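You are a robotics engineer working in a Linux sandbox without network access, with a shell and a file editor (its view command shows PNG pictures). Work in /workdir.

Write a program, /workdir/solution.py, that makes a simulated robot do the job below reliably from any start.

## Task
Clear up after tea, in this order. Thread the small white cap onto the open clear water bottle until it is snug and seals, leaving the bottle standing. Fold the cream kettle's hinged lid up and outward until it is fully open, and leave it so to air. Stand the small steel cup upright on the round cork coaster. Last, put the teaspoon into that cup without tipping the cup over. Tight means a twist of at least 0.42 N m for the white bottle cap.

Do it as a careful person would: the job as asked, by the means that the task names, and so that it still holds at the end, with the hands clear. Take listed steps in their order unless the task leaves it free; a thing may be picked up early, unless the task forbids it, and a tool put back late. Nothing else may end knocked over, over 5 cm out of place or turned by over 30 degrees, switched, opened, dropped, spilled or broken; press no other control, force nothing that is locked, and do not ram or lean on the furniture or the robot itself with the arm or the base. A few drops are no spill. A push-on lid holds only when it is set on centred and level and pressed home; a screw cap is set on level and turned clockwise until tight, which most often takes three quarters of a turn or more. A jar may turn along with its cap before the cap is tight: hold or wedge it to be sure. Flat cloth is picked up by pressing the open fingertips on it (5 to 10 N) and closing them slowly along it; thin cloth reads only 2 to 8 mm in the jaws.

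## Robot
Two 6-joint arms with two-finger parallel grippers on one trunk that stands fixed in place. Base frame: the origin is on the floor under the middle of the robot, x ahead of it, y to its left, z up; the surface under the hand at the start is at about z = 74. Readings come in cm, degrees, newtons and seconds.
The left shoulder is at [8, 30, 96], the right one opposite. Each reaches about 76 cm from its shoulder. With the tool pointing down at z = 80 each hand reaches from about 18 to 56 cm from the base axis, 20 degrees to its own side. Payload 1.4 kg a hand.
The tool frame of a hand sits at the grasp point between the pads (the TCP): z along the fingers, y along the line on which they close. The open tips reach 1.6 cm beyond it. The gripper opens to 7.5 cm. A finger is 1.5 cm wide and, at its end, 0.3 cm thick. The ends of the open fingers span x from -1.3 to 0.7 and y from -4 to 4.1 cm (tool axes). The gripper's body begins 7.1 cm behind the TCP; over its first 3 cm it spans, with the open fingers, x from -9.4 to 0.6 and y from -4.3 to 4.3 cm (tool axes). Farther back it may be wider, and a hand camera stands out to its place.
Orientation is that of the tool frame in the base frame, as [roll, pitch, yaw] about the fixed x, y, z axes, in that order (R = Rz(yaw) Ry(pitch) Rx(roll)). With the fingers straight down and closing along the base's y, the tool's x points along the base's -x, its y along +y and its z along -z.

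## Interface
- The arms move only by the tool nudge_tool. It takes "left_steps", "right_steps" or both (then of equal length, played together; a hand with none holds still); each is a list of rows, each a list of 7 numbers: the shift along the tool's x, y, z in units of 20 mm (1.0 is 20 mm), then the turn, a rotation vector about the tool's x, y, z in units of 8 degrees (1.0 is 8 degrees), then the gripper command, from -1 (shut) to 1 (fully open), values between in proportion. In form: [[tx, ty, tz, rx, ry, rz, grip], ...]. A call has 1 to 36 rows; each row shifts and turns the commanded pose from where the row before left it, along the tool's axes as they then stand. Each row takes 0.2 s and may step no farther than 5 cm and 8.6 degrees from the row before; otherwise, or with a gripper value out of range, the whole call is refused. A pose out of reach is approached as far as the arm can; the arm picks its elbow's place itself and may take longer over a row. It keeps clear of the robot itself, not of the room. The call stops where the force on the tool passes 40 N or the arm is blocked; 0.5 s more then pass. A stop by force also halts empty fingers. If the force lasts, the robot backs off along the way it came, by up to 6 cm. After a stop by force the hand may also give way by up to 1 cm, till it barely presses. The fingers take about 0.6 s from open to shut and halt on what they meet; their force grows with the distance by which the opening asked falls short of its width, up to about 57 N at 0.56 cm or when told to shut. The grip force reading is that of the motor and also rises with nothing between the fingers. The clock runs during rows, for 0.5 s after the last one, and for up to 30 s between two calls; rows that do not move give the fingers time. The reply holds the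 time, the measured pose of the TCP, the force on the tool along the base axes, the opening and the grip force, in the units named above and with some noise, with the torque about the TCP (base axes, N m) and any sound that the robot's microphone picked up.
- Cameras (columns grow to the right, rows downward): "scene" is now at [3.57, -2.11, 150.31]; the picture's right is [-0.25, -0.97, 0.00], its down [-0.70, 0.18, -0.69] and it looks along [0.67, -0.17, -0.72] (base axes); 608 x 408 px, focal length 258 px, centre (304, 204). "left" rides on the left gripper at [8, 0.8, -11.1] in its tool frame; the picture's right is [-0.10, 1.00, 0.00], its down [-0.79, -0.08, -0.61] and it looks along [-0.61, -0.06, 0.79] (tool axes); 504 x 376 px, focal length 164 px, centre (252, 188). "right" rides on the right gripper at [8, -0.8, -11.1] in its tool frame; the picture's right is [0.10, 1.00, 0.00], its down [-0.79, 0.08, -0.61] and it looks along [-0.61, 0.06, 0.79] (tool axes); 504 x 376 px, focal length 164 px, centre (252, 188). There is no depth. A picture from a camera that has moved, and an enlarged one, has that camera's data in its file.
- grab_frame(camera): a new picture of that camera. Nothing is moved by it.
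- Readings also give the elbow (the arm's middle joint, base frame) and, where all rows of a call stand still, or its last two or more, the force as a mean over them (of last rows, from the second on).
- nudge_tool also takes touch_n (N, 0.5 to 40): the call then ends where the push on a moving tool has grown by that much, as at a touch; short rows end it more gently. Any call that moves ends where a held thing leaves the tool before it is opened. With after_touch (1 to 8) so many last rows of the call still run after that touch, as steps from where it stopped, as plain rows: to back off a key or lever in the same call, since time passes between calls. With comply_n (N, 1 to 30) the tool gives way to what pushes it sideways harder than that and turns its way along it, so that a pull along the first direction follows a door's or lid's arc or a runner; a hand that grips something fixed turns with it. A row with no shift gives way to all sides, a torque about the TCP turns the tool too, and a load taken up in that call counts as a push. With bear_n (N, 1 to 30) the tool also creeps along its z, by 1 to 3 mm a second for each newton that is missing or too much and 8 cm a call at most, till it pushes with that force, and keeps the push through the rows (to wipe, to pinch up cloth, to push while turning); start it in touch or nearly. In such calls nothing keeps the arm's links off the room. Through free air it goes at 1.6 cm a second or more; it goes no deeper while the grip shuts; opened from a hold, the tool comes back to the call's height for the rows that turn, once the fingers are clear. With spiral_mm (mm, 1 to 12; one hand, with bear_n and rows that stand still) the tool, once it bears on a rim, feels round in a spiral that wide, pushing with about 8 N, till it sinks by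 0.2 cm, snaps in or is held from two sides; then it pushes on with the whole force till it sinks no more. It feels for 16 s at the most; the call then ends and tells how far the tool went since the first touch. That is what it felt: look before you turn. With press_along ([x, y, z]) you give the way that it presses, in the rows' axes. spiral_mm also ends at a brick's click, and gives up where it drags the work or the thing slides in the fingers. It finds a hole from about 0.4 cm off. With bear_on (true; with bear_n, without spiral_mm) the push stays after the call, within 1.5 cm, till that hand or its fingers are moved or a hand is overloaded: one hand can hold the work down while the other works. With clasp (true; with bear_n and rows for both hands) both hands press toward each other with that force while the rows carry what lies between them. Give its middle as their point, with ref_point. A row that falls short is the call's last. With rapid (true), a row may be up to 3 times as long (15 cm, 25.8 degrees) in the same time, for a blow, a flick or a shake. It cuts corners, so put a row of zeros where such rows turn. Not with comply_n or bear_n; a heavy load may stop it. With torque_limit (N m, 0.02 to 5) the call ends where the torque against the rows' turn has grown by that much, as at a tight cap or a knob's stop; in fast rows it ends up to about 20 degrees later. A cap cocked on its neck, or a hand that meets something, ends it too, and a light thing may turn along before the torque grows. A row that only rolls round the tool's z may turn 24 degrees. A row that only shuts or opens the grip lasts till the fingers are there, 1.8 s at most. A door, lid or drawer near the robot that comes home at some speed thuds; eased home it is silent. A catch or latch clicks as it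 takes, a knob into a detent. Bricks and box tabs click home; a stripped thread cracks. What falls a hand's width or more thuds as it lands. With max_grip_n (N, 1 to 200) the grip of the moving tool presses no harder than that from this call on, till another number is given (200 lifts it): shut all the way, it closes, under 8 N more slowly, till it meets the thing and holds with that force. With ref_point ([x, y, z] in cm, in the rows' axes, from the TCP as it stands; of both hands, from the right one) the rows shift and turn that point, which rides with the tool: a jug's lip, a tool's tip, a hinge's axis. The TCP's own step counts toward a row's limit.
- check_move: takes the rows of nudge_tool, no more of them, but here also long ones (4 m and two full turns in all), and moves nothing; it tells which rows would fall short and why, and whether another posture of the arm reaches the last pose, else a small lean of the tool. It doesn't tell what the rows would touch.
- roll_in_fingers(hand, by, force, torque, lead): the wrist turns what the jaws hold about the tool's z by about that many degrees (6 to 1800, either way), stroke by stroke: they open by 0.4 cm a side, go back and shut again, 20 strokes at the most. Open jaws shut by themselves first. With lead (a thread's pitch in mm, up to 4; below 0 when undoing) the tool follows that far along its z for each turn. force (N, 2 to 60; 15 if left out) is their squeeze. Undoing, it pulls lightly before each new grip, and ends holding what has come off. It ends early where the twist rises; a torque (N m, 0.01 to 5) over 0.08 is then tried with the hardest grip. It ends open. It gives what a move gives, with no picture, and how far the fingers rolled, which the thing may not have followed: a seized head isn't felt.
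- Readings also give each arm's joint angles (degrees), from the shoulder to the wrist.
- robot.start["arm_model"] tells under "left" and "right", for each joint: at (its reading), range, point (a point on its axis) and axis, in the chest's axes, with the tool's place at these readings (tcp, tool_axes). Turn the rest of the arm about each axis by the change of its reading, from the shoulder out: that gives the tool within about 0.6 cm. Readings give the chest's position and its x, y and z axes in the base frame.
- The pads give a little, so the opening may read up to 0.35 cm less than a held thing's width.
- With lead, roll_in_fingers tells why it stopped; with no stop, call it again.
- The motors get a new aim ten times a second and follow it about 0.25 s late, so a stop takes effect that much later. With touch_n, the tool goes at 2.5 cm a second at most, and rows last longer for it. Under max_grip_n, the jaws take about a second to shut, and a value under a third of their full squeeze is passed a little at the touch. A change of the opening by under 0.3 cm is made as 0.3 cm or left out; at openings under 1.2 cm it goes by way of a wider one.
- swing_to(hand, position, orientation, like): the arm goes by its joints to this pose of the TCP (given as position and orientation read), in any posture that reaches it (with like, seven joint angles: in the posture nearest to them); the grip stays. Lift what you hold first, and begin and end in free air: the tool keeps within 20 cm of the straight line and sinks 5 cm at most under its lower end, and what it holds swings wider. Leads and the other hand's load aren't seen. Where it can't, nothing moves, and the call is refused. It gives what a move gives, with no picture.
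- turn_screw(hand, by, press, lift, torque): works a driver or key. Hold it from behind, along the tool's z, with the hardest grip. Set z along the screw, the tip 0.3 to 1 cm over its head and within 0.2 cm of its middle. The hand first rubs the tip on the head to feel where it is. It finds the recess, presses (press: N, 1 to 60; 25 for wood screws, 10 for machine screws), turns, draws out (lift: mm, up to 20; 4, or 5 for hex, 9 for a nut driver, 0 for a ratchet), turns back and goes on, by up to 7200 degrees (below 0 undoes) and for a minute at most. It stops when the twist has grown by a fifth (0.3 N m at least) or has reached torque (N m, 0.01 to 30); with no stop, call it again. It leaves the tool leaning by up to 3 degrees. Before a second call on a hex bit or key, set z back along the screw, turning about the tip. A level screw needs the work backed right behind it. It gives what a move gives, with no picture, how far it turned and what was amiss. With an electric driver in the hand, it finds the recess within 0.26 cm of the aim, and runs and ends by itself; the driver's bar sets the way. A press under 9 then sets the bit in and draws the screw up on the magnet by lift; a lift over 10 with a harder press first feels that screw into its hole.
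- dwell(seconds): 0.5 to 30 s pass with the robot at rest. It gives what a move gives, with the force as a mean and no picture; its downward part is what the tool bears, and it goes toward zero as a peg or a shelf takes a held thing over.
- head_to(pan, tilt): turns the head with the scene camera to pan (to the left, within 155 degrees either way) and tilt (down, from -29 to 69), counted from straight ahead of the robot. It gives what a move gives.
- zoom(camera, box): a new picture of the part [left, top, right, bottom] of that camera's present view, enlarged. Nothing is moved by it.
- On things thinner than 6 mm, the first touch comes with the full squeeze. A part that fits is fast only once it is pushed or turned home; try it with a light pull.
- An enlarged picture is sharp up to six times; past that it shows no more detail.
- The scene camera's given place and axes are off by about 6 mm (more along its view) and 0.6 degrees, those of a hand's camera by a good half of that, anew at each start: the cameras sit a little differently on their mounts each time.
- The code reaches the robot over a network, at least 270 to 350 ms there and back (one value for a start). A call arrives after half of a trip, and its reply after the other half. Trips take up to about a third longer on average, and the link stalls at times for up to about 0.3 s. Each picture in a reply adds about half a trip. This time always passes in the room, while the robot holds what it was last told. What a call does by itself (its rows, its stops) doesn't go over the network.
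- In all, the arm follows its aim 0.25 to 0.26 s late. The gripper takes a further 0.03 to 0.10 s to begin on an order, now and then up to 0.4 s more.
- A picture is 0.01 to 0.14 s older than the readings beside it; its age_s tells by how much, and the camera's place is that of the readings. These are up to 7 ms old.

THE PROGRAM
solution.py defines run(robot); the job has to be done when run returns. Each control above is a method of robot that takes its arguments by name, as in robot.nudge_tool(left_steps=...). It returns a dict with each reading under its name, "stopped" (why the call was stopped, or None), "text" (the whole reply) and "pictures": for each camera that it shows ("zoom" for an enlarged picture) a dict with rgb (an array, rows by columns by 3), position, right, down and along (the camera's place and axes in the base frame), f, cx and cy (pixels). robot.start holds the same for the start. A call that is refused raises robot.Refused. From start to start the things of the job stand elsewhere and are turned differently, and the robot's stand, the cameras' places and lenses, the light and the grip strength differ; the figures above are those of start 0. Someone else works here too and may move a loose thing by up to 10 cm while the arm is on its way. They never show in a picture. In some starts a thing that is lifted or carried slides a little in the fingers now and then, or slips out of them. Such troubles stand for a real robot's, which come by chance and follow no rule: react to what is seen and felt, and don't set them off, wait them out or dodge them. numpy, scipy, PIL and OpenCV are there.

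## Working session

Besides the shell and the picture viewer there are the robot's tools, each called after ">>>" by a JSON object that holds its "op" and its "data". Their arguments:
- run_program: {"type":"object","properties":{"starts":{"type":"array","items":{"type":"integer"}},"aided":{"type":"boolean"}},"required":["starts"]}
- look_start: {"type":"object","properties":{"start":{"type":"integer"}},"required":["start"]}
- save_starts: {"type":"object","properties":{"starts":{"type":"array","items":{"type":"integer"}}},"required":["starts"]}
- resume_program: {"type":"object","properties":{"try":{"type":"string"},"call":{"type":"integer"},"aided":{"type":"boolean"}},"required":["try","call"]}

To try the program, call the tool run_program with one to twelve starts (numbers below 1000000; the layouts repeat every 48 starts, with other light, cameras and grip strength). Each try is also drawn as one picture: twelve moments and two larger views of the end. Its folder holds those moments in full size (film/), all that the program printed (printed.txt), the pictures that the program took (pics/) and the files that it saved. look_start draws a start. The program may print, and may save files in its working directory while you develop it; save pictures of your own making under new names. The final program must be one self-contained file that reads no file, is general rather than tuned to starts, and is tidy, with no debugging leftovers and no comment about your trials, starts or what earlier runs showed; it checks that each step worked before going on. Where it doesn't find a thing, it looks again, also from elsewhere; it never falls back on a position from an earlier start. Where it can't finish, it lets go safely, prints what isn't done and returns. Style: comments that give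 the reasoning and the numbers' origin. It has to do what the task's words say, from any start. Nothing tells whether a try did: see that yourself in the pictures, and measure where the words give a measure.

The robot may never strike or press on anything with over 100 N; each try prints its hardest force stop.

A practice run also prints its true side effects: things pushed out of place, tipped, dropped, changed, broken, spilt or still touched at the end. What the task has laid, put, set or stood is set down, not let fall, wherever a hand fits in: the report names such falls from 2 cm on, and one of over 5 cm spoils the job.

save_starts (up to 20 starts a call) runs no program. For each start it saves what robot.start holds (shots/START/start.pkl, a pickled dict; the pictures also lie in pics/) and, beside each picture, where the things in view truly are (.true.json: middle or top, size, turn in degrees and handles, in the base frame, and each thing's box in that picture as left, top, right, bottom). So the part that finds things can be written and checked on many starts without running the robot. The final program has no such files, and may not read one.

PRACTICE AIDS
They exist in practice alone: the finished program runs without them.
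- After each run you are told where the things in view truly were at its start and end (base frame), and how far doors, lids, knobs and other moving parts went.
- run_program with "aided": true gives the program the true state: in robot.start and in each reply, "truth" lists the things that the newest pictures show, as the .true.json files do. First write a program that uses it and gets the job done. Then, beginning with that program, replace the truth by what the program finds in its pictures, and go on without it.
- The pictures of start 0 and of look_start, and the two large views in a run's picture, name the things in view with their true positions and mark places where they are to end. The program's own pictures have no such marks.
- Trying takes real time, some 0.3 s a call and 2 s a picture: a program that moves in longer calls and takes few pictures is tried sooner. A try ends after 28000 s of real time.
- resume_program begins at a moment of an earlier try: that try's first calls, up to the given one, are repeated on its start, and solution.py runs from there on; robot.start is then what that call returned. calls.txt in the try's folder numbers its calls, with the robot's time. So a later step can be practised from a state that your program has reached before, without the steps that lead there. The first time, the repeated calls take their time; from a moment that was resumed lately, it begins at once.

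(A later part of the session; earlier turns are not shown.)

```bash
cd /workdir && cat dev/src/00_head.py dev/src/10_geometry.py dev/src/20_arm.py dev/src/30_view.py
```

```text
"""Clear up after tea: cap the bottle, open the kettle, cup on coaster, spoon in cup.

Lengths are in cm in the base frame; angles are in degrees unless a line says otherwise.
"""
from collections import namedtuple
from contextlib import suppress
from functools import cached_property

import cv2
import numpy as np
from scipy.optimize import least_squares
from scipy.sparse.csgraph import dijkstra
from scipy.spatial.distance import cdist
from scipy.spatial.transform import Rotation


# ---------------------------------------------------------------------------- geometry

TABLE = 74.0
UP = np.array([0.0, 0.0, 1.0])
SIDE = {"left": 1.0, "right": -1.0}
OTHER = {"left": "right", "right": "left"}


def about(axis, angle):
    """Rotation matrices about coordinate axis 0, 1 or 2; angle may be an array."""
    angle = np.radians(angle)
    i, j = (axis + 1) % 3, (axis + 2) % 3
    R = np.zeros(np.shape(angle) + (3, 3))
    R[..., axis, axis] = 1
    R[..., i, i] = R[..., j, j] = np.cos(angle)
    R[..., j, i] = np.sin(angle)
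    R[..., i, j] = -np.sin(angle)
    return R


def turned(vector):
    """Rotation matrix of a rotation vector."""
    return Rotation.from_rotvec(vector, degrees=True).as_matrix()


def turn_of(R):
    """Rotation vector of a rotation matrix."""
    return Rotation.from_matrix(R).as_rotvec(degrees=True)


def aim(heading, lean=0.0, bank=0.0):
    """Tool axes with the fingers down, tipped toward `heading` by `lean` and sideways by `bank`.

    Without bank the jaws close along a level line, across the heading.
    """
    return about(2, heading) @ about(0, bank) @ about(1, 180 - np.asarray(lean, float))


def level(heading):
    """Level unit vectors that point along the headings."""
    return about(2, heading)[..., 0]


def bearing(vector):
    return np.degrees(np.arctan2(vector[..., 1], vector[..., 0]))


def heading_of(R):
    """The heading of tool axes, whatever their lean."""
    return wrap(bearing(R[..., 1]) - 90)


def wrap(angle):
    return (angle + 180) % 360 - 180


def ramp(value, zero, one):
    """0 at `zero`, 1 at `one`, straight in between."""
    return np.clip((value - zero) / (one - zero), 0, 1)


def grid(*values):
    """All combinations of the values, as one flat array for each."""
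    return [v.ravel().astype(float) for v in np.meshgrid(*values, indexing="ij")]


class Pose:
    """A frame (or an array of frames): origin p and axes R."""

    def __init__(self, p, R):
        self.p, self.R = np.asarray(p, float), np.asarray(R, float)

    def __matmul__(self, other):
        return Pose(self.at(other.p), self.R @ other.R)

    def __getitem__(self, index):
        return Pose(np.broadcast_to(self.p, self.R.shape[:-1])[index], self.R[index])

    def at(self, local):
        """Where a point given in this frame lies."""
        return self.p + (self.R @ np.asarray(local, float)[..., None])[..., 0]

    def inverse(self):
        back = np.swapaxes(self.R, -1, -2)
        return Pose(-(back @ self.p[..., None])[..., 0], back)

    def shifted(self, by):
        return Pose(self.p + by, self.R)

    def corrected(self, error):
        """Shifted by error[:3] and turned about its origin by the rotation vector error[3:]."""
        return Pose(self.p + error[:3], turned(error[3:]) @ self.R)

    def error_to(self, other):
        return np.r_[other.p - self.p, turn_of(other.R @ self.R.T)]

    def distance(self, other, per_degree=0.1):
        error = self.error_to(other)
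        return max(np.linalg.norm(error[:3]), per_degree * np.linalg.norm(error[3:]))

    def swung(self, pivot, R):
        """Turned by R about the point `pivot`."""
        return Pose(pivot + (R @ (self.p - pivot)[..., None])[..., 0], R @ self.R)


def placing(local, point, R):
    """The pose with axes R that puts its own point `local` on `point`."""
    return Pose(point - R @ np.asarray(local, float), R)


def between_poses(poses, step, turn):
    """The poses with as many more between them as keep each step within `step` cm and `turn` degrees."""
    path = [poses[0]]
    for here, there in zip(poses, poses[1:]):
        count = max(1, int(np.ceil(here.distance(there, step / turn) / step)))
        path += [here.corrected(here.error_to(there) * k / count) for k in range(1, count + 1)]
    return path


def on_table(camera, rays):
    """Where rays, given in a camera's axes, meet the table."""
    rays = rays @ camera.R.T
    return camera.p + rays * (TABLE - camera.p[2]) / np.minimum(rays[..., 2:], -1e-3)


# ---------------------------------------------------------------------------- arm model

# Link lengths and joint ranges as in robot.start["arm_model"]. The joints used here are heading,
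# shoulder, elbow, wrist pitch, wrist yaw (0 is straight) and roll.
ARM_BASE = {hand: np.array([6.0, 30.0 * side, 96.0]) for hand, side in SIDE.items()}
SHOULDER, UPPER_ARM, WRIST = 2.0, 26.4, 7.4
FOREARM = np.array([-6.0, 0.0, 24.5])
HAND = np.array([4.4, 0.0, 16.6])
ELBOW_STRAIGHT = np.degrees(np.arctan2(-FOREARM[0], FOREARM[2]))
JOINT_LOW = np.array([-140, -88, ELBOW_STRAIGHT + 8, -88, -88, -118])  # a straight arm is slow to come to rest
JOINT_HIGH = np.array([140, 118, 175, 88, 88, 118])
OPEN = 7.5


def links(hand, q):
    """Shoulder, elbow, wrist pitch point, wrist yaw frame and tool frame at the joint angles q."""
    q = np.asarray(q, float)
    plane = about(2, q[..., 0])
    shoulder = ARM_BASE[hand] + SHOULDER * plane[..., 0]
    elbow = shoulder + UPPER_ARM * (plane @ about(1, q[..., 1]))[..., 2]
    wrist = elbow + plane @ about(1, q[..., 1] + q[..., 2]) @ FOREARM
    R = plane @ about(1, q[..., 1] + q[..., 2] + q[..., 3])
    yaw = Pose(wrist + WRIST * R[..., 2], R)
    R = R @ about(0, q[..., 4]) @ about(2, q[..., 5])
    return shoulder, elbow, wrist, yaw, Pose(yaw.p + R @ HAND, R)


def forward(hand, q):
    return links(hand, q)[-1]


def inverse(hand, tool):
    """Joint angles (elbow up) for tool poses. Out of reach, the elbow angle leaves its range."""
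    centre = tool.p - tool.R @ HAND - ARM_BASE[hand]
    heading = bearing(centre)
    M = about(2, -heading) @ tool.R
    pitch = np.arctan2(M[..., 0, 2], M[..., 2, 2]) % (2 * np.pi)
    out = np.hypot(centre[..., 0], centre[..., 1]) - SHOULDER - WRIST * np.sin(pitch)
    up = centre[..., 2] - WRIST * np.cos(pitch)
    fore = np.linalg.norm(FOREARM)
    cosine = (out ** 2 + up ** 2 - UPPER_ARM ** 2 - fore ** 2) / (2 * UPPER_ARM * fore)
    bend = np.sign(1 - cosine) * np.arccos(np.clip(1 - np.abs(1 - cosine), -1, 1))
    shoulder = np.degrees(np.arctan2(out, up) - np.arctan2(fore * np.sin(bend), UPPER_ARM + fore * np.cos(bend)))
    elbow = np.degrees(bend) + ELBOW_STRAIGHT
    return np.stack([heading, shoulder, elbow, np.degrees(pitch) - shoulder - elbow,
                     -np.degrees(np.arcsin(np.clip(M[..., 1, 2], -1, 1))),
                     np.degrees(np.arctan2(M[..., 1, 0], M[..., 1, 1]))], -1)


def slack(q):
    """Degrees left to the nearest end of a joint's range."""
    return np.minimum(q - JOINT_LOW, JOINT_HIGH - q).min(-1)


# The hand as balls (x, y, z, radius in tool axes), from the given outline and from side views.
# A finger's y counts outward from its pad.
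FINGER_BALLS = np.array([[-0.3, 0.2, 0.9, 0.7], [-0.5, 0.5, -0.6, 1.0], [-1.2, 0.9, -2.4, 1.5],
                         [-2.3, 1.4, -4.8, 2.2], [-1.6, 1.6, -7.8, 2.2], [-6.4, 1.2, -8.4, 2.4]])
FINGER_COUNT = 8  # the first so many of an arm's balls are the fingers proper
PALM_BALLS = np.array([[-2.2, 0, -9.0, 3.0], [-6.6, 0, -9.0, 3.0], [-4.4, 0, -12.5, 3.3], [-4.4, 0, -16.6, 3.5],
                       [1.0, 0, -12.5, 1.3], [3.5, 0, -12.3, 1.3], [6.0, 0, -12.1, 1.3], [8.6, 0, -11.9, 2.1]])


def arm_balls(hand, q, gap, load=None):
    """Middles and radii of balls that cover an arm; `load` adds balls that ride with the tool."""
    shoulder, elbow, wrist, yaw, tool = links(hand, q)
    finger = FINGER_BALLS + [0, gap / 2, 0, 0]
    fingers = np.stack([finger, finger * [1, -1, 1, 1]], 1).reshape(-1, 4)
    riding = np.vstack([fingers, PALM_BALLS] + ([] if load is None else [load]))
    along = [wrist + (elbow - wrist) * t for t in (0, 0.2, 0.4, 0.6, 0.8, 1)]
    along += [elbow + (shoulder - elbow) * t for t in (0.25, 0.5, 0.75)]
    along += [yaw.at([-6.3, 0, 0]), yaw.at([-5.5, 0, -4.0])]  # the wrist yaw motor
    along += [wrist - 18.5 * (about(2, q[..., 0]) @ about(1, q[..., 1] + q[..., 2]))[..., 2]]  # the forearm's crook
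    radii = [4.3, 4, 4, 4, 4.5, 5.5, 4.5, 4.5, 4.5, 4.0, 3.5, 5.5]
    middles = tool.p[..., None, :] + riding[:, :3] @ np.swapaxes(tool.R, -1, -2)
    return np.concatenate([middles, np.stack(along, -2)], -2), np.r_[riding[:, 3], radii]


def gap_to_posts(points, posts):
    """Distance from each point to the nearest of some upright cylinders (x, y, radius, top)."""
    x, y, radius, top = np.transpose(posts)
    aside = np.hypot(points[..., :1] - x, points[..., 1:2] - y) - radius
    above = points[..., 2:] - top
    return (np.hypot(np.maximum(aside, 0), np.maximum(above, 0)) + np.minimum(np.maximum(aside, above), 0)).min(-1)


def gap_to_trunk(points):
    """Distance from each point to the beam that carries the arms; check_move shows where that ends."""
    beyond = points[..., [0, 2]] - [16.0, 87.5]
    return np.linalg.norm(np.maximum(beyond, 0), axis=-1) + np.minimum(beyond.max(-1), 0)


def gap_to_balls(points, middles, radii):
    """Distance from each point to an arm, less 1 cm: the robot refuses to come very near itself."""
    return (cdist(points.reshape(-1, 3), middles) - radii).min(-1).reshape(points.shape[:-1]) - 1.0

# ---------------------------------------------------------------------------- pictures

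# What a hand covers in a picture (tool axes; a finger's y counts outward from its pad).
FINGER_OUTLINE = np.array([[0.5, -0.15, 1.9], [0.5, 0.55, 1.9], [-1.2, -0.15, 1.6], [-5.5, -0.15, -5.0],
                           [0.7, -0.15, -7.0], [0.7, 3.4, -6.5], [0.7, 3.4, -8.5]])
PALM_OUTLINE = np.array([[x, y, z] for x in (0.7, -9.6) for y in (-6.0, 6.0) for z in (-6.9, -14.0)])


class View:
    """A picture with its camera pose (axes: right, down, along)."""

    def __init__(self, picture):
        self.rgb = np.asarray(picture["rgb"])
        self.f = picture["f"]
        self.centre = np.array([picture["cx"], picture["cy"]])
        axes = np.column_stack([picture["right"], picture["down"], picture["along"]])
        self.given = self.pose = Pose(picture["position"], Rotation.from_matrix(axes).as_matrix())
        self.size = np.array(self.rgb.shape[1::-1])
        self.seen = np.ones(self.rgb.shape[:2], np.float32)  # 0 where the robot is in the way
        # Ratios of the colours don't change in shadow; the 6 tames the grain in dark places.
        log = np.log(cv2.GaussianBlur(self.rgb.astype(np.float32), (0, 0), 0.7) + 6)
        self.tint = np.dstack([log[..., 0] - log[..., 1], log[..., 1] - log[..., 2], log[..., 1]])
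        self.pale = log[..., 2] - log[..., 0]  # every thing of the job is less red than the wood
        reddish = self.tint[(self.tint[..., 0] > 0.6) & (self.tint[..., 2] > 2.8)]
        self.wood_seen = len(reddish) > 5000
        self.wood_tint = np.median(reddish, 0) if self.wood_seen else np.array([0.85, 0.6, 3.7], np.float32)

    def project(self, points, pose=None):
        pose = pose or self.pose
        local = (np.asarray(points) - pose.p) @ pose.R
        pixels = self.centre + self.f * local[..., :2] / np.maximum(local[..., 2:], 0.5)
        return np.where(local[..., 2:] > 0.5, pixels, -1e4)

    def hide_balls(self, middles, radii):
        depth = (middles - self.pose.p) @ self.pose.R[:, 2]
        for pixel, radius, away in zip(self.project(middles), radii, depth):
            if away > 2 * radius and np.abs(pixel).max() < 5000:
                cv2.circle(self.seen, tuple(int(v) for v in pixel), int(1.15 * self.f * radius / away), 0, -1)

    def hide_hull(self, points):
        pixels = self.project(points)
        pixels = pixels[np.abs(pixels).max(1) < 9000]
        if len(pixels) > 2:
            cv2.fillConvexPoly(self.seen, cv2.convexHull(pixels.astype(np.int32)), 0)

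    def hide_hand(self, tool, gap):
        finger = FINGER_OUTLINE + [0, gap / 2, 0]
        for corners in (finger, finger * [1, -1, 1], PALM_OUTLINE):
            self.hide_hull(tool.at(corners))

    def edge_strength(self, pixels, any_edge):
        """How much the picture changes along rows of pixels that lead out of a thing.

        Before the table, only a change toward red counts, which leaves out shadows and glints. With
        `any_edge`, for other backgrounds, each change does, and a strong one little more than a weak one.
        """
        window = np.r_[np.ones(3), 0, -np.ones(3)][None] / 3
        paler, lighter = (cv2.filter2D(sample(image, pixels), -1, window, borderType=cv2.BORDER_REPLICATE)
                          for image in (self.pale, self.tint[..., 2]))
        return 0.4 * np.sqrt(np.hypot(paler, 0.6 * lighter)) if any_edge else paler

    @cached_property
    def colours(self):
        """How well each pixel fits each material, 0 to 1.

        Red, yellow and light are counted from the table's own colour, which takes out the camera's
        cast. Typical values: cork -0.5, -0.1, 0.8; cream -0.6, -0.3, 0.9; steel -0.7, -0.45, 0.1;
        lid -0.8, -0.5, 0.4; bottle -0.8, -0.55, 1.1; cap -0.8, -0.55, 1.7.
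        """
        red, yellow, light = np.moveaxis(self.tint - self.wood_tint, -1, 0)
        wood = ramp(red, -0.45, -0.22)
        grey = ramp(red, -0.4, -0.6) * ramp(yellow, -0.22, -0.38)
        cream = ramp(red, -0.35, -0.5) * ramp(yellow, -0.52, -0.43) * ramp(light, 0.0, 0.4)
        return {"wood": wood, "other": 1 - wood, "grey": grey, "cream": cream, "lid": (1 - wood) * (1 - cream),
                "cork": ramp(red, -0.22, -0.36) * ramp(red, -0.75, -0.62) * ramp(yellow, -0.38, -0.24),
                "dark": grey * ramp(light, 1.3, 0.8),
                "clear": grey * ramp(yellow, -0.35, -0.47) * ramp(light, 0.2, 0.6),
                "white": grey * ramp(light, 0.9, 1.4)}


def sample(image, pixels):
    """The image's values at the pixels (any shape of array), 0 outside it."""
    flat = np.asarray(pixels, np.float32).reshape(-1, 2) - 0.5
    rows = np.pad(flat, ((0, -len(flat) % 512), (0, 0))).reshape(-1, 512, 2)
    values = cv2.remap(np.asarray(image, np.float32), rows, None, cv2.INTER_LINEAR)
    return values.ravel()[:len(flat)].reshape(np.shape(pixels)[:-1])


def blur(image, sigma):
    return cv2.GaussianBlur(image, (0, 0), sigma)


# The table top as a chart of 2.5 mm cells.
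CELL = 0.25
CHART = np.stack(np.meshgrid(np.arange(12, 92, CELL), np.arange(-60, 60, CELL), [TABLE], indexing="ij"), -1)[:, :, 0]


def grain(view, pose=None):
    """The wood grain that a view shows, laid on the chart, and the cells where it shows it."""
    pixels = view.project(CHART, pose)
    bare = cv2.erode((view.colours["wood"] * view.seen > 0.5).astype(np.uint8), np.ones((3, 3), np.uint8))
    shown = (sample(bare, pixels) > 0.99).astype(np.float32)
    light = sample(np.log(view.rgb[..., :2].sum(-1, dtype=np.float32) + 10), pixels)

    def mean(values, sigma):
        return blur(values * shown, sigma) / (blur(shown, sigma) + 1e-4)

    streaks = (mean(light, 0.8) - mean(light, 3.5)) * shown
    return np.clip(streaks / (np.sqrt(mean(streaks ** 2, 6)) + 2e-3), -2.5, 2.5), shown


def match_grain(chart, view, pose, half, reach):
    """Rays of a view's camera and the table points that they show, found by correlating patches of grain."""
    known, known_shown = chart
    streaks, shown = grain(view, pose)
    box = (2 * half + 1,) * 2
    usable = (cv2.blur(shown, box) > 0.8) & (cv2.blur(known_shown, box) > 0.6)
    edge = half + reach
    rays, points = [], []
    for i, j in np.argwhere(usable[edge:-edge:10, edge:-edge:10]) * 10 + edge:
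        fit = cv2.matchTemplate(known[i - edge:i + edge + 1, j - edge:j + edge + 1],
                                streaks[i - half:i + half + 1, j - half:j + half + 1], cv2.TM_CCORR_NORMED)
        a, b = np.unravel_index(fit.argmax(), fit.shape)
        if min(a, b) > 0 and max(a, b) < 2 * reach and fit[a, b] > 0.4:
            tops = [0.5 * (v[0] - v[2]) / min(v[0] - 2 * v[1] + v[2], -1e-6)
                    for v in (fit[a - 1:a + 2, b], fit[a, b - 1:b + 2])]
            rays.append((CHART[i, j] - pose.p) @ pose.R)
            points.append(CHART[i, j] + CELL * np.array([a - reach + tops[0], b - reach + tops[1], 0]))
    return np.reshape(rays, (-1, 3)), np.reshape(points, (-1, 3))


def register(chart, view, rough):
    """A camera's true pose from the grain, with the matches that agree; None if too few do.

    `rough` is for a pose that may be off by several degrees, which is up to 6 cm on the table.
    """
    rounds = [(14, 26, (2.0, 1.0, 0.5))] * rough + [(14, 8, (0.5, 0.2)), (12, 3, (0.1,))]
    spread = np.array([2, 2, 2, 6, 6, 6]) * (1.0 if rough else 0.25)
    error = np.zeros(6)
    for half, reach, scales in rounds:
        rays, points = match_grain(chart, view, view.pose.corrected(error), half, reach)
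        if len(rays) < 25:
            return None

        def misses(e):
            return (on_table(view.pose.corrected(e), rays) - points)[:, :2]

        for scale in scales:
            error = least_squares(lambda e: np.r_[misses(e).ravel(), scale * e / spread], error,
                                  loss="cauchy", f_scale=scale).x
    good = np.linalg.norm(misses(error), axis=1) < 0.15
    if good.sum() < 25 or good.mean() < 0.5:
        return None
    return view.pose.corrected(error), rays[good], points[good]
```

```bash
cd /workdir && cat dev/src/40_things.py dev/src/50_hand.py
```

```text
# ---------------------------------------------------------------------------- things

def ring(radius, z, x=0.0, length=None):
    """Points round a level circle, or round an ellipse with the half `length` along x."""
    return level(np.arange(0, 360, 7.5)) * [length or radius, radius, 0] + [x, 0, z]


def lathe(*profile):
    return np.vstack([ring(radius, z) for radius, z in profile])


def mirrored(*points):
    return np.vstack([points, np.array(points) * [1, -1, 1]])


class Shape:
    """A thing's look in its own frame (origin under its middle, x along its heading).

    Its outline is that of convex `pieces`; `posts` (x, radius, height) cover it as an obstacle.
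    It is searched for by the `colour` that lies `inset` inside the outline of its `mark`.
    """

    def __init__(self, colour, pieces, posts, mark=None, inset=0.5, is_round=True, any_edge=False):
        self.colour, self.pieces, self.posts = colour, pieces, posts
        self.mark, self.inset, self.is_round, self.any_edge = mark or pieces, inset, is_round, any_edge


# All sizes were measured in calibrated close-ups.
BOTTLE_HEIGHT, CAP_HEIGHT, CUP_HEIGHT, CUP_RADIUS, COASTER_HEIGHT = 17.9, 1.7, 5.2, 3.9, 0.6
NECK = lathe((2.0, 15.2), (1.95, BOTTLE_HEIGHT))
BOTTLE = Shape("clear", [lathe((3.15, 0), (3.47, 0.8), (3.52, 12.8), (3.24, 14.0), (2.64, 15.2)), NECK],
               [(0, 3.45, 14.5), (0, 2.2, BOTTLE_HEIGHT + 0.4)])
CAP_SEAT = 16.95  # the height of the cap's lower edge on the start of the thread; tight, it is 0.5 lower
CAPPED_BOTTLE = Shape("clear", BOTTLE.pieces + [lathe((2.18, CAP_SEAT - 0.5), (2.18, CAP_SEAT + 1.2))], BOTTLE.posts)
CAP = Shape("white", [lathe((2.18, 0), (2.18, CAP_HEIGHT))], [(0, 2.2, CAP_HEIGHT)])
COASTER = Shape("cork", [lathe((5.0, 0), (5.0, COASTER_HEIGHT))], [(0, 5.0, COASTER_HEIGHT)])
# The cup's outer wall mirrors what it stands on, so only its rim and inside show.
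CUP = Shape("grey", [ring(CUP_RADIUS, CUP_HEIGHT)], [(0, CUP_RADIUS, CUP_HEIGHT)])
SPOON = Shape("other", [mirrored([-7, 0.3, 0.3], [-6.6, 0.47, 0.3], [-4, 0.42, 0.6]),
                        mirrored([-4, 0.42, 0.6], [2.4, 0.22, 1.2]), ring(1.45, 1.2, 4.65, 2.35)],
              [(-5.5, 1.5, 0.8), (-2.5, 1.5, 1.2), (0.5, 1.5, 1.4), (4.6, 2.4, 1.4)], inset=0.25, is_round=False)
# The kettle heads from its spout to its handle, which is a tube round the given (x, z). Its outline
# runs along its black foot, not the table. Once open, the lid stands before the handle.
KNOB, HINGE = np.array([-1.25, 0, 22.3]), np.array([6.25, 0, 19.9])
HANDLE = np.vstack([lathe((0.4, -1.1), (0.9, -0.7), (1.18, 0), (0.9, 0.7), (0.4, 1.1)) + [x, 0, z]
                    for x, z in ((6.5, 18.5), (9.9, 18.5), (11.7, 17.4), (12.4, 15), (12.6, 7), (11.5, 5.3), (8, 4.4))])
KETTLE = Shape("lid", [lathe((8.0, 1.65), (7.95, 3.0), (6.0, 20.2)), HANDLE],
               [(0, 8.0, 6), (0, 7.5, 13), (0, 6.7, 21), (-6.3, 2.4, 20), (KNOB[0], 1.4, 23.1), (10, 4.0, 20)],
               mark=[ring(6.0, 20.0), mirrored([-8.2, 0.5, 19.6], [-4.5, 3.9, 19.6]), HANDLE[HANDLE[:, 2] > 16]],
               is_round=False, any_edge=True)
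OPEN_KETTLE = Shape("lid", [lathe((8.0, 1.65), (7.95, 3.0), (6.0, 19.4))], KETTLE.posts + [(6.0, 6.0, 31.5)], any_edge=True)

SHAPES = {"kettle": KETTLE, "bottle": BOTTLE, "coaster": COASTER, "cup": CUP, "spoon": SPOON, "cap": CAP}

# The ways in which a thing on the table can be off, each scaled by how far it may be.
SHIFTED_AND_TURNED = np.diag([3.0, 3.0, 0, 0, 0, 20.0])
SHIFTED = SHIFTED_AND_TURNED[:2]


def hulls(view, pieces):
    return [piece[cv2.convexHull(view.project(piece).astype(np.float32), returnPoints=False).ravel()]
            for piece in pieces]


def outline(view, pieces, spacing):
    """Points along the outline that the view has of convex pieces, and the outward normals there."""
    rims = hulls(view, pieces)
    points, normals = [], []
    for rim in rims:
        edges = np.roll(rim, -1, 0) - rim
        across = np.cross(edges, rim - view.pose.p)
        run = np.r_[0, np.cumsum(np.linalg.norm(across, axis=1) / np.linalg.norm(rim - view.pose.p, axis=1))]
        at = np.arange(spacing / 2, run[-1], spacing)
        k = np.searchsorted(run, at) - 1
        along = rim[k] + edges[k] * ((at - run[k]) / np.diff(run)[k])[:, None]
        outward = across[k] / np.linalg.norm(across[k], axis=1, keepdims=True)
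        free = np.ones(len(at), bool)
        for other in rims:
            if other is not rim:
                walls = np.cross(np.roll(other, -1, 0) - other, other - view.pose.p)
                free &= ((along + 0.1 * outward - view.pose.p) @ walls.T > 0).any(1)
        points.append(along[free])
        normals.append(outward[free])
    return np.vstack(points), np.vstack(normals)


class Thing:
    """A shape at a pose. A picture has `shown` a share of its outline, and confirmed the share `fit` of that."""

    def __init__(self, shape, pose, fit=0.0, shown=0.0):
        self.shape, self.pose, self.fit, self.shown = shape, pose, fit, shown

    @property
    def p(self):
        return self.pose.p

    @property
    def is_there(self):
        return self.fit > 0.6 and self.shown > 0.25

    @property
    def is_gone(self):
        """Its place is in plain view, and it isn't there."""
        return self.shown > 0.4 and not self.is_there

    def pieces(self):
        return [self.pose.at(piece) for piece in self.shape.pieces]

    def points(self):
        return np.vstack(self.pieces())

    def posts(self):
        tops = [(self.pose.at([x, 0, height]), radius) for x, radius, height in self.shape.posts]
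        return [(x, y, radius, top) for (x, y, top), radius in tops]

    def hide(self, view):
        """Masks it in a view, so that it isn't taken for the edge of something else."""
        for x, y, radius, top in self.posts():
            view.hide_hull(lathe((radius, self.p[2]), (radius, top)) + [x, y, 0])

    def edges(self, view, reach, any_edge):
        """The outline's visible points and normals, and how far outward the picture has its edge there."""
        points, normals = outline(view, self.pieces(), 0.25)
        steps = np.linspace(-1.5, 1.5, 37) * reach
        pixels = view.project(points[:, None] + steps[:, None] * normals[:, None])
        seen = sample(view.seen, pixels) > 0.99
        drop = view.edge_strength(pixels, any_edge) * cv2.erode(seen.astype(np.uint8), np.ones((1, 7), np.uint8))
        best = (drop * np.exp(-0.25 * (steps / reach) ** 2)).argmax(1)
        near = np.maximum(drop, 0) ** 2 * (np.abs(np.arange(37) - best[:, None]) <= 3)
        offset = near @ steps / (near.sum(1) + 1e-9)
        shown = seen[:, 14:23].all(1)
        return points[shown], normals[shown], np.where(drop.max(1) > 0.12, offset, 9.0)[shown], shown.mean()

    def fitted(self, view, ways=None, reach=1.0, any_edge=False):
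        """The thing moved along `ways` till its outline lies on edges of the view, sought within about `reach`."""
        if ways is None:
            ways = SHIFTED if self.shape.is_round else SHIFTED_AND_TURNED
        thing, amounts = self, np.zeros(len(ways))
        for reach in np.maximum(reach * np.array([1, 1, 0.6, 0.4, 0.25, 0.25]), 0.25):
            points, normals, offsets, shown = thing.edges(view, reach, any_edge or self.shape.any_edge)
            slopes = np.hstack([normals, np.radians(np.cross(points - thing.p, normals))]) @ ways.T
            change = np.zeros(len(ways))
            for scale in reach * np.array([1.5, 0.8, 0.4, 0.25, 0.25]):
                weights = (offsets < 9) / (1 + ((offsets - slopes @ change) / scale) ** 2) ** 2 / 0.15 ** 2
                change = np.linalg.solve(slopes.T * weights @ slopes + np.eye(len(ways)),
                                         slopes.T * weights @ offsets - amounts)
            amounts += change
            agree = np.abs(offsets - slopes @ change) < 0.15
            thing = Thing(self.shape, self.pose.corrected(amounts @ ways), agree.sum() / max(len(agree), 20), shown)
        return thing


def scan(view, shape, spots, count=3):
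    """The likeliest few places for a shape among the spots: its colour inside its outline, none outside."""
    colour = view.colours[shape.colour]
    spots = spots[(np.abs(view.project(spots) / view.size - 0.5) < 0.6).all(1)]
    spots = spots[(spots - view.pose.p + 24 * UP * (shape is KETTLE)) @ view.pose.R[:, 2] > 8]
    if not len(spots):
        return []
    middle = spots.mean(0)
    facing = bearing(middle - view.pose.p)
    points, normals = outline(view, [Pose(middle, about(2, facing)).at(piece) for piece in shape.mark], 0.8)
    inner, outer = ((points + way * normals - middle) @ about(2, facing) for way in (-shape.inset, 0.6))
    core = view.project(spots + inner[:, 2].mean() * UP)
    spots = spots[sample(colour, core) + 1 - sample(view.seen, core) > 0.3]
    turns = [0] if shape.is_round else np.arange(0, 360, 6.0)
    scores = np.zeros((len(turns), len(spots)))
    for k, turn in enumerate(turns if len(spots) else []):
        poses = Pose(spots[:, None], about(2, bearing(spots - view.pose.p) + turn)[:, None])
        inside, outside = view.project(poses.at(inner)), view.project(poses.at(outer))
        seen = sample(view.seen, inside) * sample(view.seen, outside)
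        contrast = sample(colour, inside) - sample(colour, outside)
        scores[k] = (contrast * seen).sum(1) / np.maximum(seen.sum(1), 0.7 * len(inner))
    best = []
    while len(best) < count and scores.size and scores.max() > 0.15:
        k, n = np.unravel_index(scores.argmax(), scores.shape)
        heading = bearing(spots[n] - view.pose.p) + turns[k]
        best.append(Thing(shape, Pose(spots[n], about(2, heading)), scores[k, n]))
        scores[:, np.linalg.norm(spots - spots[n], axis=1) < 3] = 0
    return best


# ---------------------------------------------------------------------------- one arm

class Setback(Exception):
    """An attempt didn't work; the step looks again and starts over."""


# What parts an arm from its readings: six joint offsets, the shift and tilt of its base, the wrist's
# sag at a level hand, and the shift and turn of its camera. The spreads follow the robot's data.
ERROR_USUAL = np.r_[np.zeros(11), 0.5, np.zeros(6)]
ERROR_SPREAD = np.array([1, 1, 1, 3, 3, 3, 0.8, 0.8, 0.2, 0.8, 0.8, 0.15, 0.3, 0.3, 0.3, 0.35, 0.35, 0.35])
# Measured on the joints: the lag (degrees) at which each begins to move, and its stiffness (N m a degree).
FRICTION = np.array([0.2, 0.6, 0.42, 0.38, 0.27, 0.27])
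STIFFNESS = np.array([1.4, 1.4, 1.4, 0.18, 0.18, 0.18])


class Load:
    """A thing in the fingers: its pose in the tool's frame, where it was taken, and how wide it is there."""

    def __init__(self, name, held, home, width):
        self.name, self.held, self.home, self.width = name, held, home, width
        self.shape = SHAPES[name]

    def balls(self):
        return np.array([[*self.held.at([x, 0, height / 2]), radius] for x, radius, height in self.shape.posts])

    def upright(self, place, heading):
        """The tool's pose, with this heading, that has the thing stand at `place`."""
        tool = self.held.inverse()
        return Pose(place, about(2, heading - heading_of(tool.R))) @ tool


class Arm:
    """Moves one arm in true coordinates, that is, with its calibrated errors taken out."""

    def __init__(self, rig, hand):
        self.rig, self.hand = rig, hand
        self.errors = ERROR_USUAL.copy()
        self.mount = self.read.inverse() @ View(rig.readings["pictures"][hand]).given
        self.sightings = []  # joint angles, rays and table points of each registered picture
        self.command, self.grip = self.read, 1.0
        self.engaged = False  # the fingers are on or round something
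        self.load = None
        self.random = np.random.default_rng(0)

    @property
    def read(self):
        angles = self.rig.readings[self.hand + "_orientation"]
        return Pose(self.rig.readings[self.hand + "_position"],
                    Rotation.from_euler("xyz", angles, degrees=True).as_matrix())

    @property
    def q(self):
        return inverse(self.hand, self.read)

    @property
    def pose(self):
        return self.true_pose(self.q)

    @property
    def gap(self):
        return self.rig.readings[self.hand + "_finger_gap"]

    @property
    def torque(self):
        return self.rig.readings[self.hand + "_ft_torque"]

    def base(self, errors):
        R = turned([errors[9], errors[10], 0])
        return Pose(ARM_BASE[self.hand] + errors[6:9] - R @ ARM_BASE[self.hand], R)

    @staticmethod
    def offsets(q, errors):
        sag = errors[11] * np.sin(np.radians(q[..., 1:4].sum(-1, keepdims=True)))
        return errors[:6] + sag * np.eye(6)[3]

    def true_pose(self, q, errors=None):
        errors = self.errors if errors is None else errors
        return self.base(errors) @ forward(self.hand, q + self.offsets(q, errors))

    def camera(self, q, errors=None):
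        errors = self.errors if errors is None else errors
        return self.true_pose(q, errors) @ self.mount.corrected(errors[12:])

    def joints(self, pose):
        """The joint readings at which the tool truly has this pose."""
        q = inverse(self.hand, self.base(self.errors).inverse() @ pose)
        return q - self.offsets(q, self.errors)

    def slack(self, q):
        """Room to the ends of the joints' ranges, for the motors and for the links alike."""
        return np.minimum(slack(q), slack(q + self.offsets(q, self.errors)))

    def balls(self, q=None, gap=None):
        q = self.q if q is None else q
        middles, radii = arm_balls(self.hand, q + self.offsets(q, self.errors), self.gap if gap is None else gap,
                                   self.load and self.load.balls())
        return self.base(self.errors).at(middles), radii

    def room(self, q, gap=None, but=(), touch=(), other_arm=None):
        """Clearance of the arm at joint angles q from the table, the robot itself and the known things.

        Things named in `but` don't count; those in `touch`, and the "table", don't count for the fingers.
        """
        middles, radii = self.balls(q, gap)
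        is_finger = np.arange(len(radii)) < FINGER_COUNT
        gaps = {name: gap_to_posts(middles, thing.posts()) for name, thing in self.rig.things.items() if name not in but}
        gaps["table"], gaps["trunk"] = middles[..., 2] - TABLE, gap_to_trunk(middles)
        gaps["arm"] = gap_to_balls(middles, *(other_arm or self.rig.arms[OTHER[self.hand]].balls()))
        return np.min([gap - radii + 3.0 * is_finger * (name in touch) for name, gap in gaps.items()], 0).min(-1)

    def margin(self, poses, **how):
        """How safe true poses are, in cm of room; past 2 degrees left in a joint, 2 more count as 1 cm."""
        q = self.joints(poses)
        return np.minimum(self.room(q, **how), self.slack(q) / 2 - 1)

    def follow(self, way, push=None, **options):
        """Takes the joints through the readings `way`, a row each; returns why it was stopped, or None.

        Each joint's command runs ahead of it by its friction, and by what it takes to `push`.
        """
        last, commands = self.q, []
        lead = np.clip(inverse(self.hand, self.command) - last, -FRICTION, FRICTION)
        for q in way:
            lead, last = np.clip(lead + 8 * (q - last), -FRICTION, FRICTION), q
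            commands.append(forward(self.hand, q + lead + (0 if push is None else self.give(q, push))))
        return self.send(commands, **options)

    def send(self, commands, **options):
        """Plays commanded poses as rows; returns why it was stopped, or None."""
        longer = 3 if options.get("rapid") else 1
        path = between_poses([self.command] + commands, 4.7 * longer, 8.2 * longer)
        for first in range(0, len(path) - 1, 36):
            part = path[first:first + 37]
            rows = [[*(a.R.T @ (b.p - a.p) / 2).tolist(), *(turn_of(a.R.T @ b.R) / 8).tolist(), self.grip]
                    for a, b in zip(part, part[1:])]
            reply = self.rig.call("nudge_tool", **{self.hand + "_steps": rows}, **options)
            stopped, self.command = reply["stopped"], part[-1]
            if stopped or "out of reach" in reply["text"]:
                for arm in self.rig.arms.values() if stopped else [self]:  # a stop cuts both arms' commands short
                    arm.rest()
            self.feel_load(stopped)
            if stopped:
                return stopped
        return None

    def rest(self):
        """Makes the command known again, as rows only add to it: a swing to the present pose sets it outright."""
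        now = self.rig.call("dwell", seconds=0.5)
        self.command = self.read
        with suppress(Setback):
            self.rig.call("swing_to", hand=self.hand, position=now[self.hand + "_position"],
                          orientation=now[self.hand + "_orientation"], like=now[self.hand + "_joint angles"])

    def give(self, q, push):
        """How far the joints give under a force (N) and a torque (N m) of the tool, in base axes."""
        here = forward(self.hand, q)
        slopes = np.array([here.error_to(forward(self.hand, q + 0.1 * step)) * 10 for step in np.eye(6)])
        return slopes @ (np.asarray(push) * np.repeat([np.degrees(0.01), 1], 3)) / STIFFNESS

    def pushing(self, q, force):
        """The command that makes the tool, held at joint angles q, push with this force."""
        return forward(self.hand, q + self.give(q, np.r_[force, 0, 0, 0]))

    def slide(self, *poses, step=1.5, turn=5.0, **options):
        """Straight through true poses, by at most `step` cm and `turn` degrees in 0.2 s."""
        return self.follow([self.joints(pose) for pose in between_poses([self.pose, *poses], step, turn)[1:]], **options)

    def glide(self, way):
        """Follows a way through free air. There, how the joints lag shows where the command truly lies."""
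        before = way[-2] if len(way) > 1 else self.q
        if self.follow(way) or self.pose.distance(self.true_pose(way[-1])) > 2:
            self.rest()
            raise Setback(f"the {self.hand} hand was held up on its way")
        lead = inverse(self.hand, self.command) - self.q
        moving = (np.abs(way[-1] - before) > 0.3) & (np.abs(self.q - before) > 0.15)
        lead = np.where(moving, (lead + FRICTION * np.sign(way[-1] - before)) / 2, lead)
        self.command = forward(self.hand, self.q + np.clip(lead, -FRICTION - 0.2, FRICTION + 0.2))

    def reach(self, pose, within=0.15, step=1.5):
        """Straight through free air to a true pose.

        The motors scatter by about 1 mm, and by twice that in height, so it may take tries.
        """
        for _ in range(6):
            self.glide([self.joints(on) for on in between_poses([self.pose, pose], step, 5.0)[1:]])
            if np.linalg.norm(self.pose.error_to(pose) * [1, 1, 0.5, 0.08, 0.08, 0.08]) < within:
                break

    def jaws(self, gap, squeeze=None):
        """Sets the opening; with `squeeze` (N) the jaws shut and hold with that force."""
        self.grip = float(np.clip(2 * gap / OPEN - 1, -1, 1))
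        options = {} if squeeze is None else {"max_grip_n": squeeze}
        self.rig.call("nudge_tool", **{self.hand + "_steps": [[0.0] * 6 + [self.grip]]}, **options)

    def let_go(self, gap):
        self.slide(self.pose)  # takes the strain out of the joints, which would else fling the thing
        self.jaws(gap)

    def withdraw(self, gap=None):
        """Opens to `gap`, if it is given, and backs off along the fingers till they are clear."""
        self.load = None
        if gap is not None:
            self.let_go(gap)
        self.engaged = False
        self.slide(self.pose.shifted(-7 * self.pose.R[:, 2]), step=1.0)

    def feel_load(self, stopped):
        """Notices a load that has slipped out. Till it is seen again, it is taken to lie below the hand."""
        if self.load and (self.gap < self.load.width / 2 or "left the tool" in (stopped or "")):
            load, self.load = self.load, None
            pose = self.pose @ load.held
            self.rig.things[load.name] = Thing(load.shape, Pose([*pose.p[:2], TABLE], about(2, heading_of(pose.R))))
            raise Setback(f"the {load.name} slipped out of the fingers")

    def route(self, goal):
        """Joint angles along a clear way to the joint angles `goal`, or None.

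        The way is the shortest through a cloud of random postures, whose links are checked only
        as they are needed. It keeps 2.5 cm clear, less near an end that has less.
        """
        ends = np.array([self.q, goal])
        end_room, end_points = self.room(ends), self.true_pose(ends).p

        def clear(q):
            away = np.linalg.norm(self.true_pose(q).p[:, None] - end_points, axis=-1)
            return self.room(q) >= np.minimum(2.5, (end_room - 0.25 + 0.15 * away).min(-1))

        def between(a, b):
            return np.linspace(a, b, int(np.abs(b - a).max() / 2.5) + 2)

        if clear(between(*ends)).all():
            return between(*ends)
        for spread, count in ((1.0, 300), (2.0, 900)):
            share = np.clip(self.random.uniform(-0.3, 1.3, (count, 1)), 0, 1)
            cloud = ends[0] + share * (ends[1] - ends[0])
            cloud += spread * self.random.normal(0, [12, 16, 16, 16, 10, 15], (count, 6)) * self.random.uniform(0.2, 1, (count, 1))
            tips = self.true_pose(cloud).p
            # Over the part of the table whose things are known, and not toward the robot's own trunk.
            fit = (self.slack(cloud) > 2) & (tips[:, 0] > 20) & (np.abs(tips[:, 1]) < 45) & clear(cloud)
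            nodes = np.vstack([ends, cloud[fit]])
            cost = np.linalg.norm((nodes[:, None] - nodes) * [1, 1, 0.7, 0.5, 0.4, 0.25], axis=-1) ** 1.15
            checked = set()
            for _ in range(400):
                length, before = dijkstra(cost, indices=1, return_predecessors=True)
                if not np.isfinite(length[0]):
                    break
                way = [0]
                while way[-1] != 1:
                    way.append(before[way[-1]])
                legs = list(zip(way, way[1:]))
                blocked = [leg for leg in legs if leg not in checked and not clear(between(*nodes[list(leg)])).all()]
                if not blocked:
                    return np.vstack([between(*nodes[list(leg)]) for leg in legs])
                checked.update(legs)
                for a, b in blocked:
                    cost[a, b] = cost[b, a] = 0
        return None

    def travel(self, pose, step=3.0):
        """Goes to a pose in free air, round whatever is in the way."""
        way = self.route(self.joints(pose))
        if way is None:
            raise Setback(f"no clear way for the {self.hand} hand")
        path, kept = forward(self.hand, way), [0]
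        for k in range(1, len(way) - 1):
            if path[kept[-1]].distance(path[k + 1], per_degree=step / 7) > step:
                kept.append(k)
        self.glide(way[kept[1:] + [len(way) - 1]])
        if self.pose.distance(pose) > 0.4:
            self.reach(pose, within=0.4)

    def park(self):
        """Back and outward, where the arm hides nothing on the table from the head."""
        pose = Pose([27, 38 * SIDE[self.hand], 97], aim(15 * SIDE[self.hand]))
        if self.pose.distance(pose) > 3:
            self.travel(pose)

    def grain_misses(self, errors, ground=None):
        """How far, under these errors, the registered pictures' grain lies from where it belongs."""
        cameras = self.camera(np.array([seen[0] for seen in self.sightings]), errors)
        misses = []
        for k, (_, rays, points) in enumerate(self.sightings):
            points = points if ground is None else ground(points)
            # The angle is what is measured: 1 mm at 20 cm is about what the model leaves over.
            scale = 0.005 * np.linalg.norm(points - cameras.p[k], axis=1, keepdims=True) + 0.1
            misses.append(((on_table(cameras[k], rays) - points)[:, :2] / scale).ravel())
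        return misses

    def refit(self):
        """Fits the errors to all registered pictures; the newest, nearest to the work, counts most."""
        def misses(errors):
            *older, newest = self.grain_misses(errors)
            return np.concatenate(older + [2.5 * newest, (errors - ERROR_USUAL) / ERROR_SPREAD])

        self.errors = least_squares(misses, self.errors, x_scale=ERROR_SPREAD, max_nfev=6).x
```

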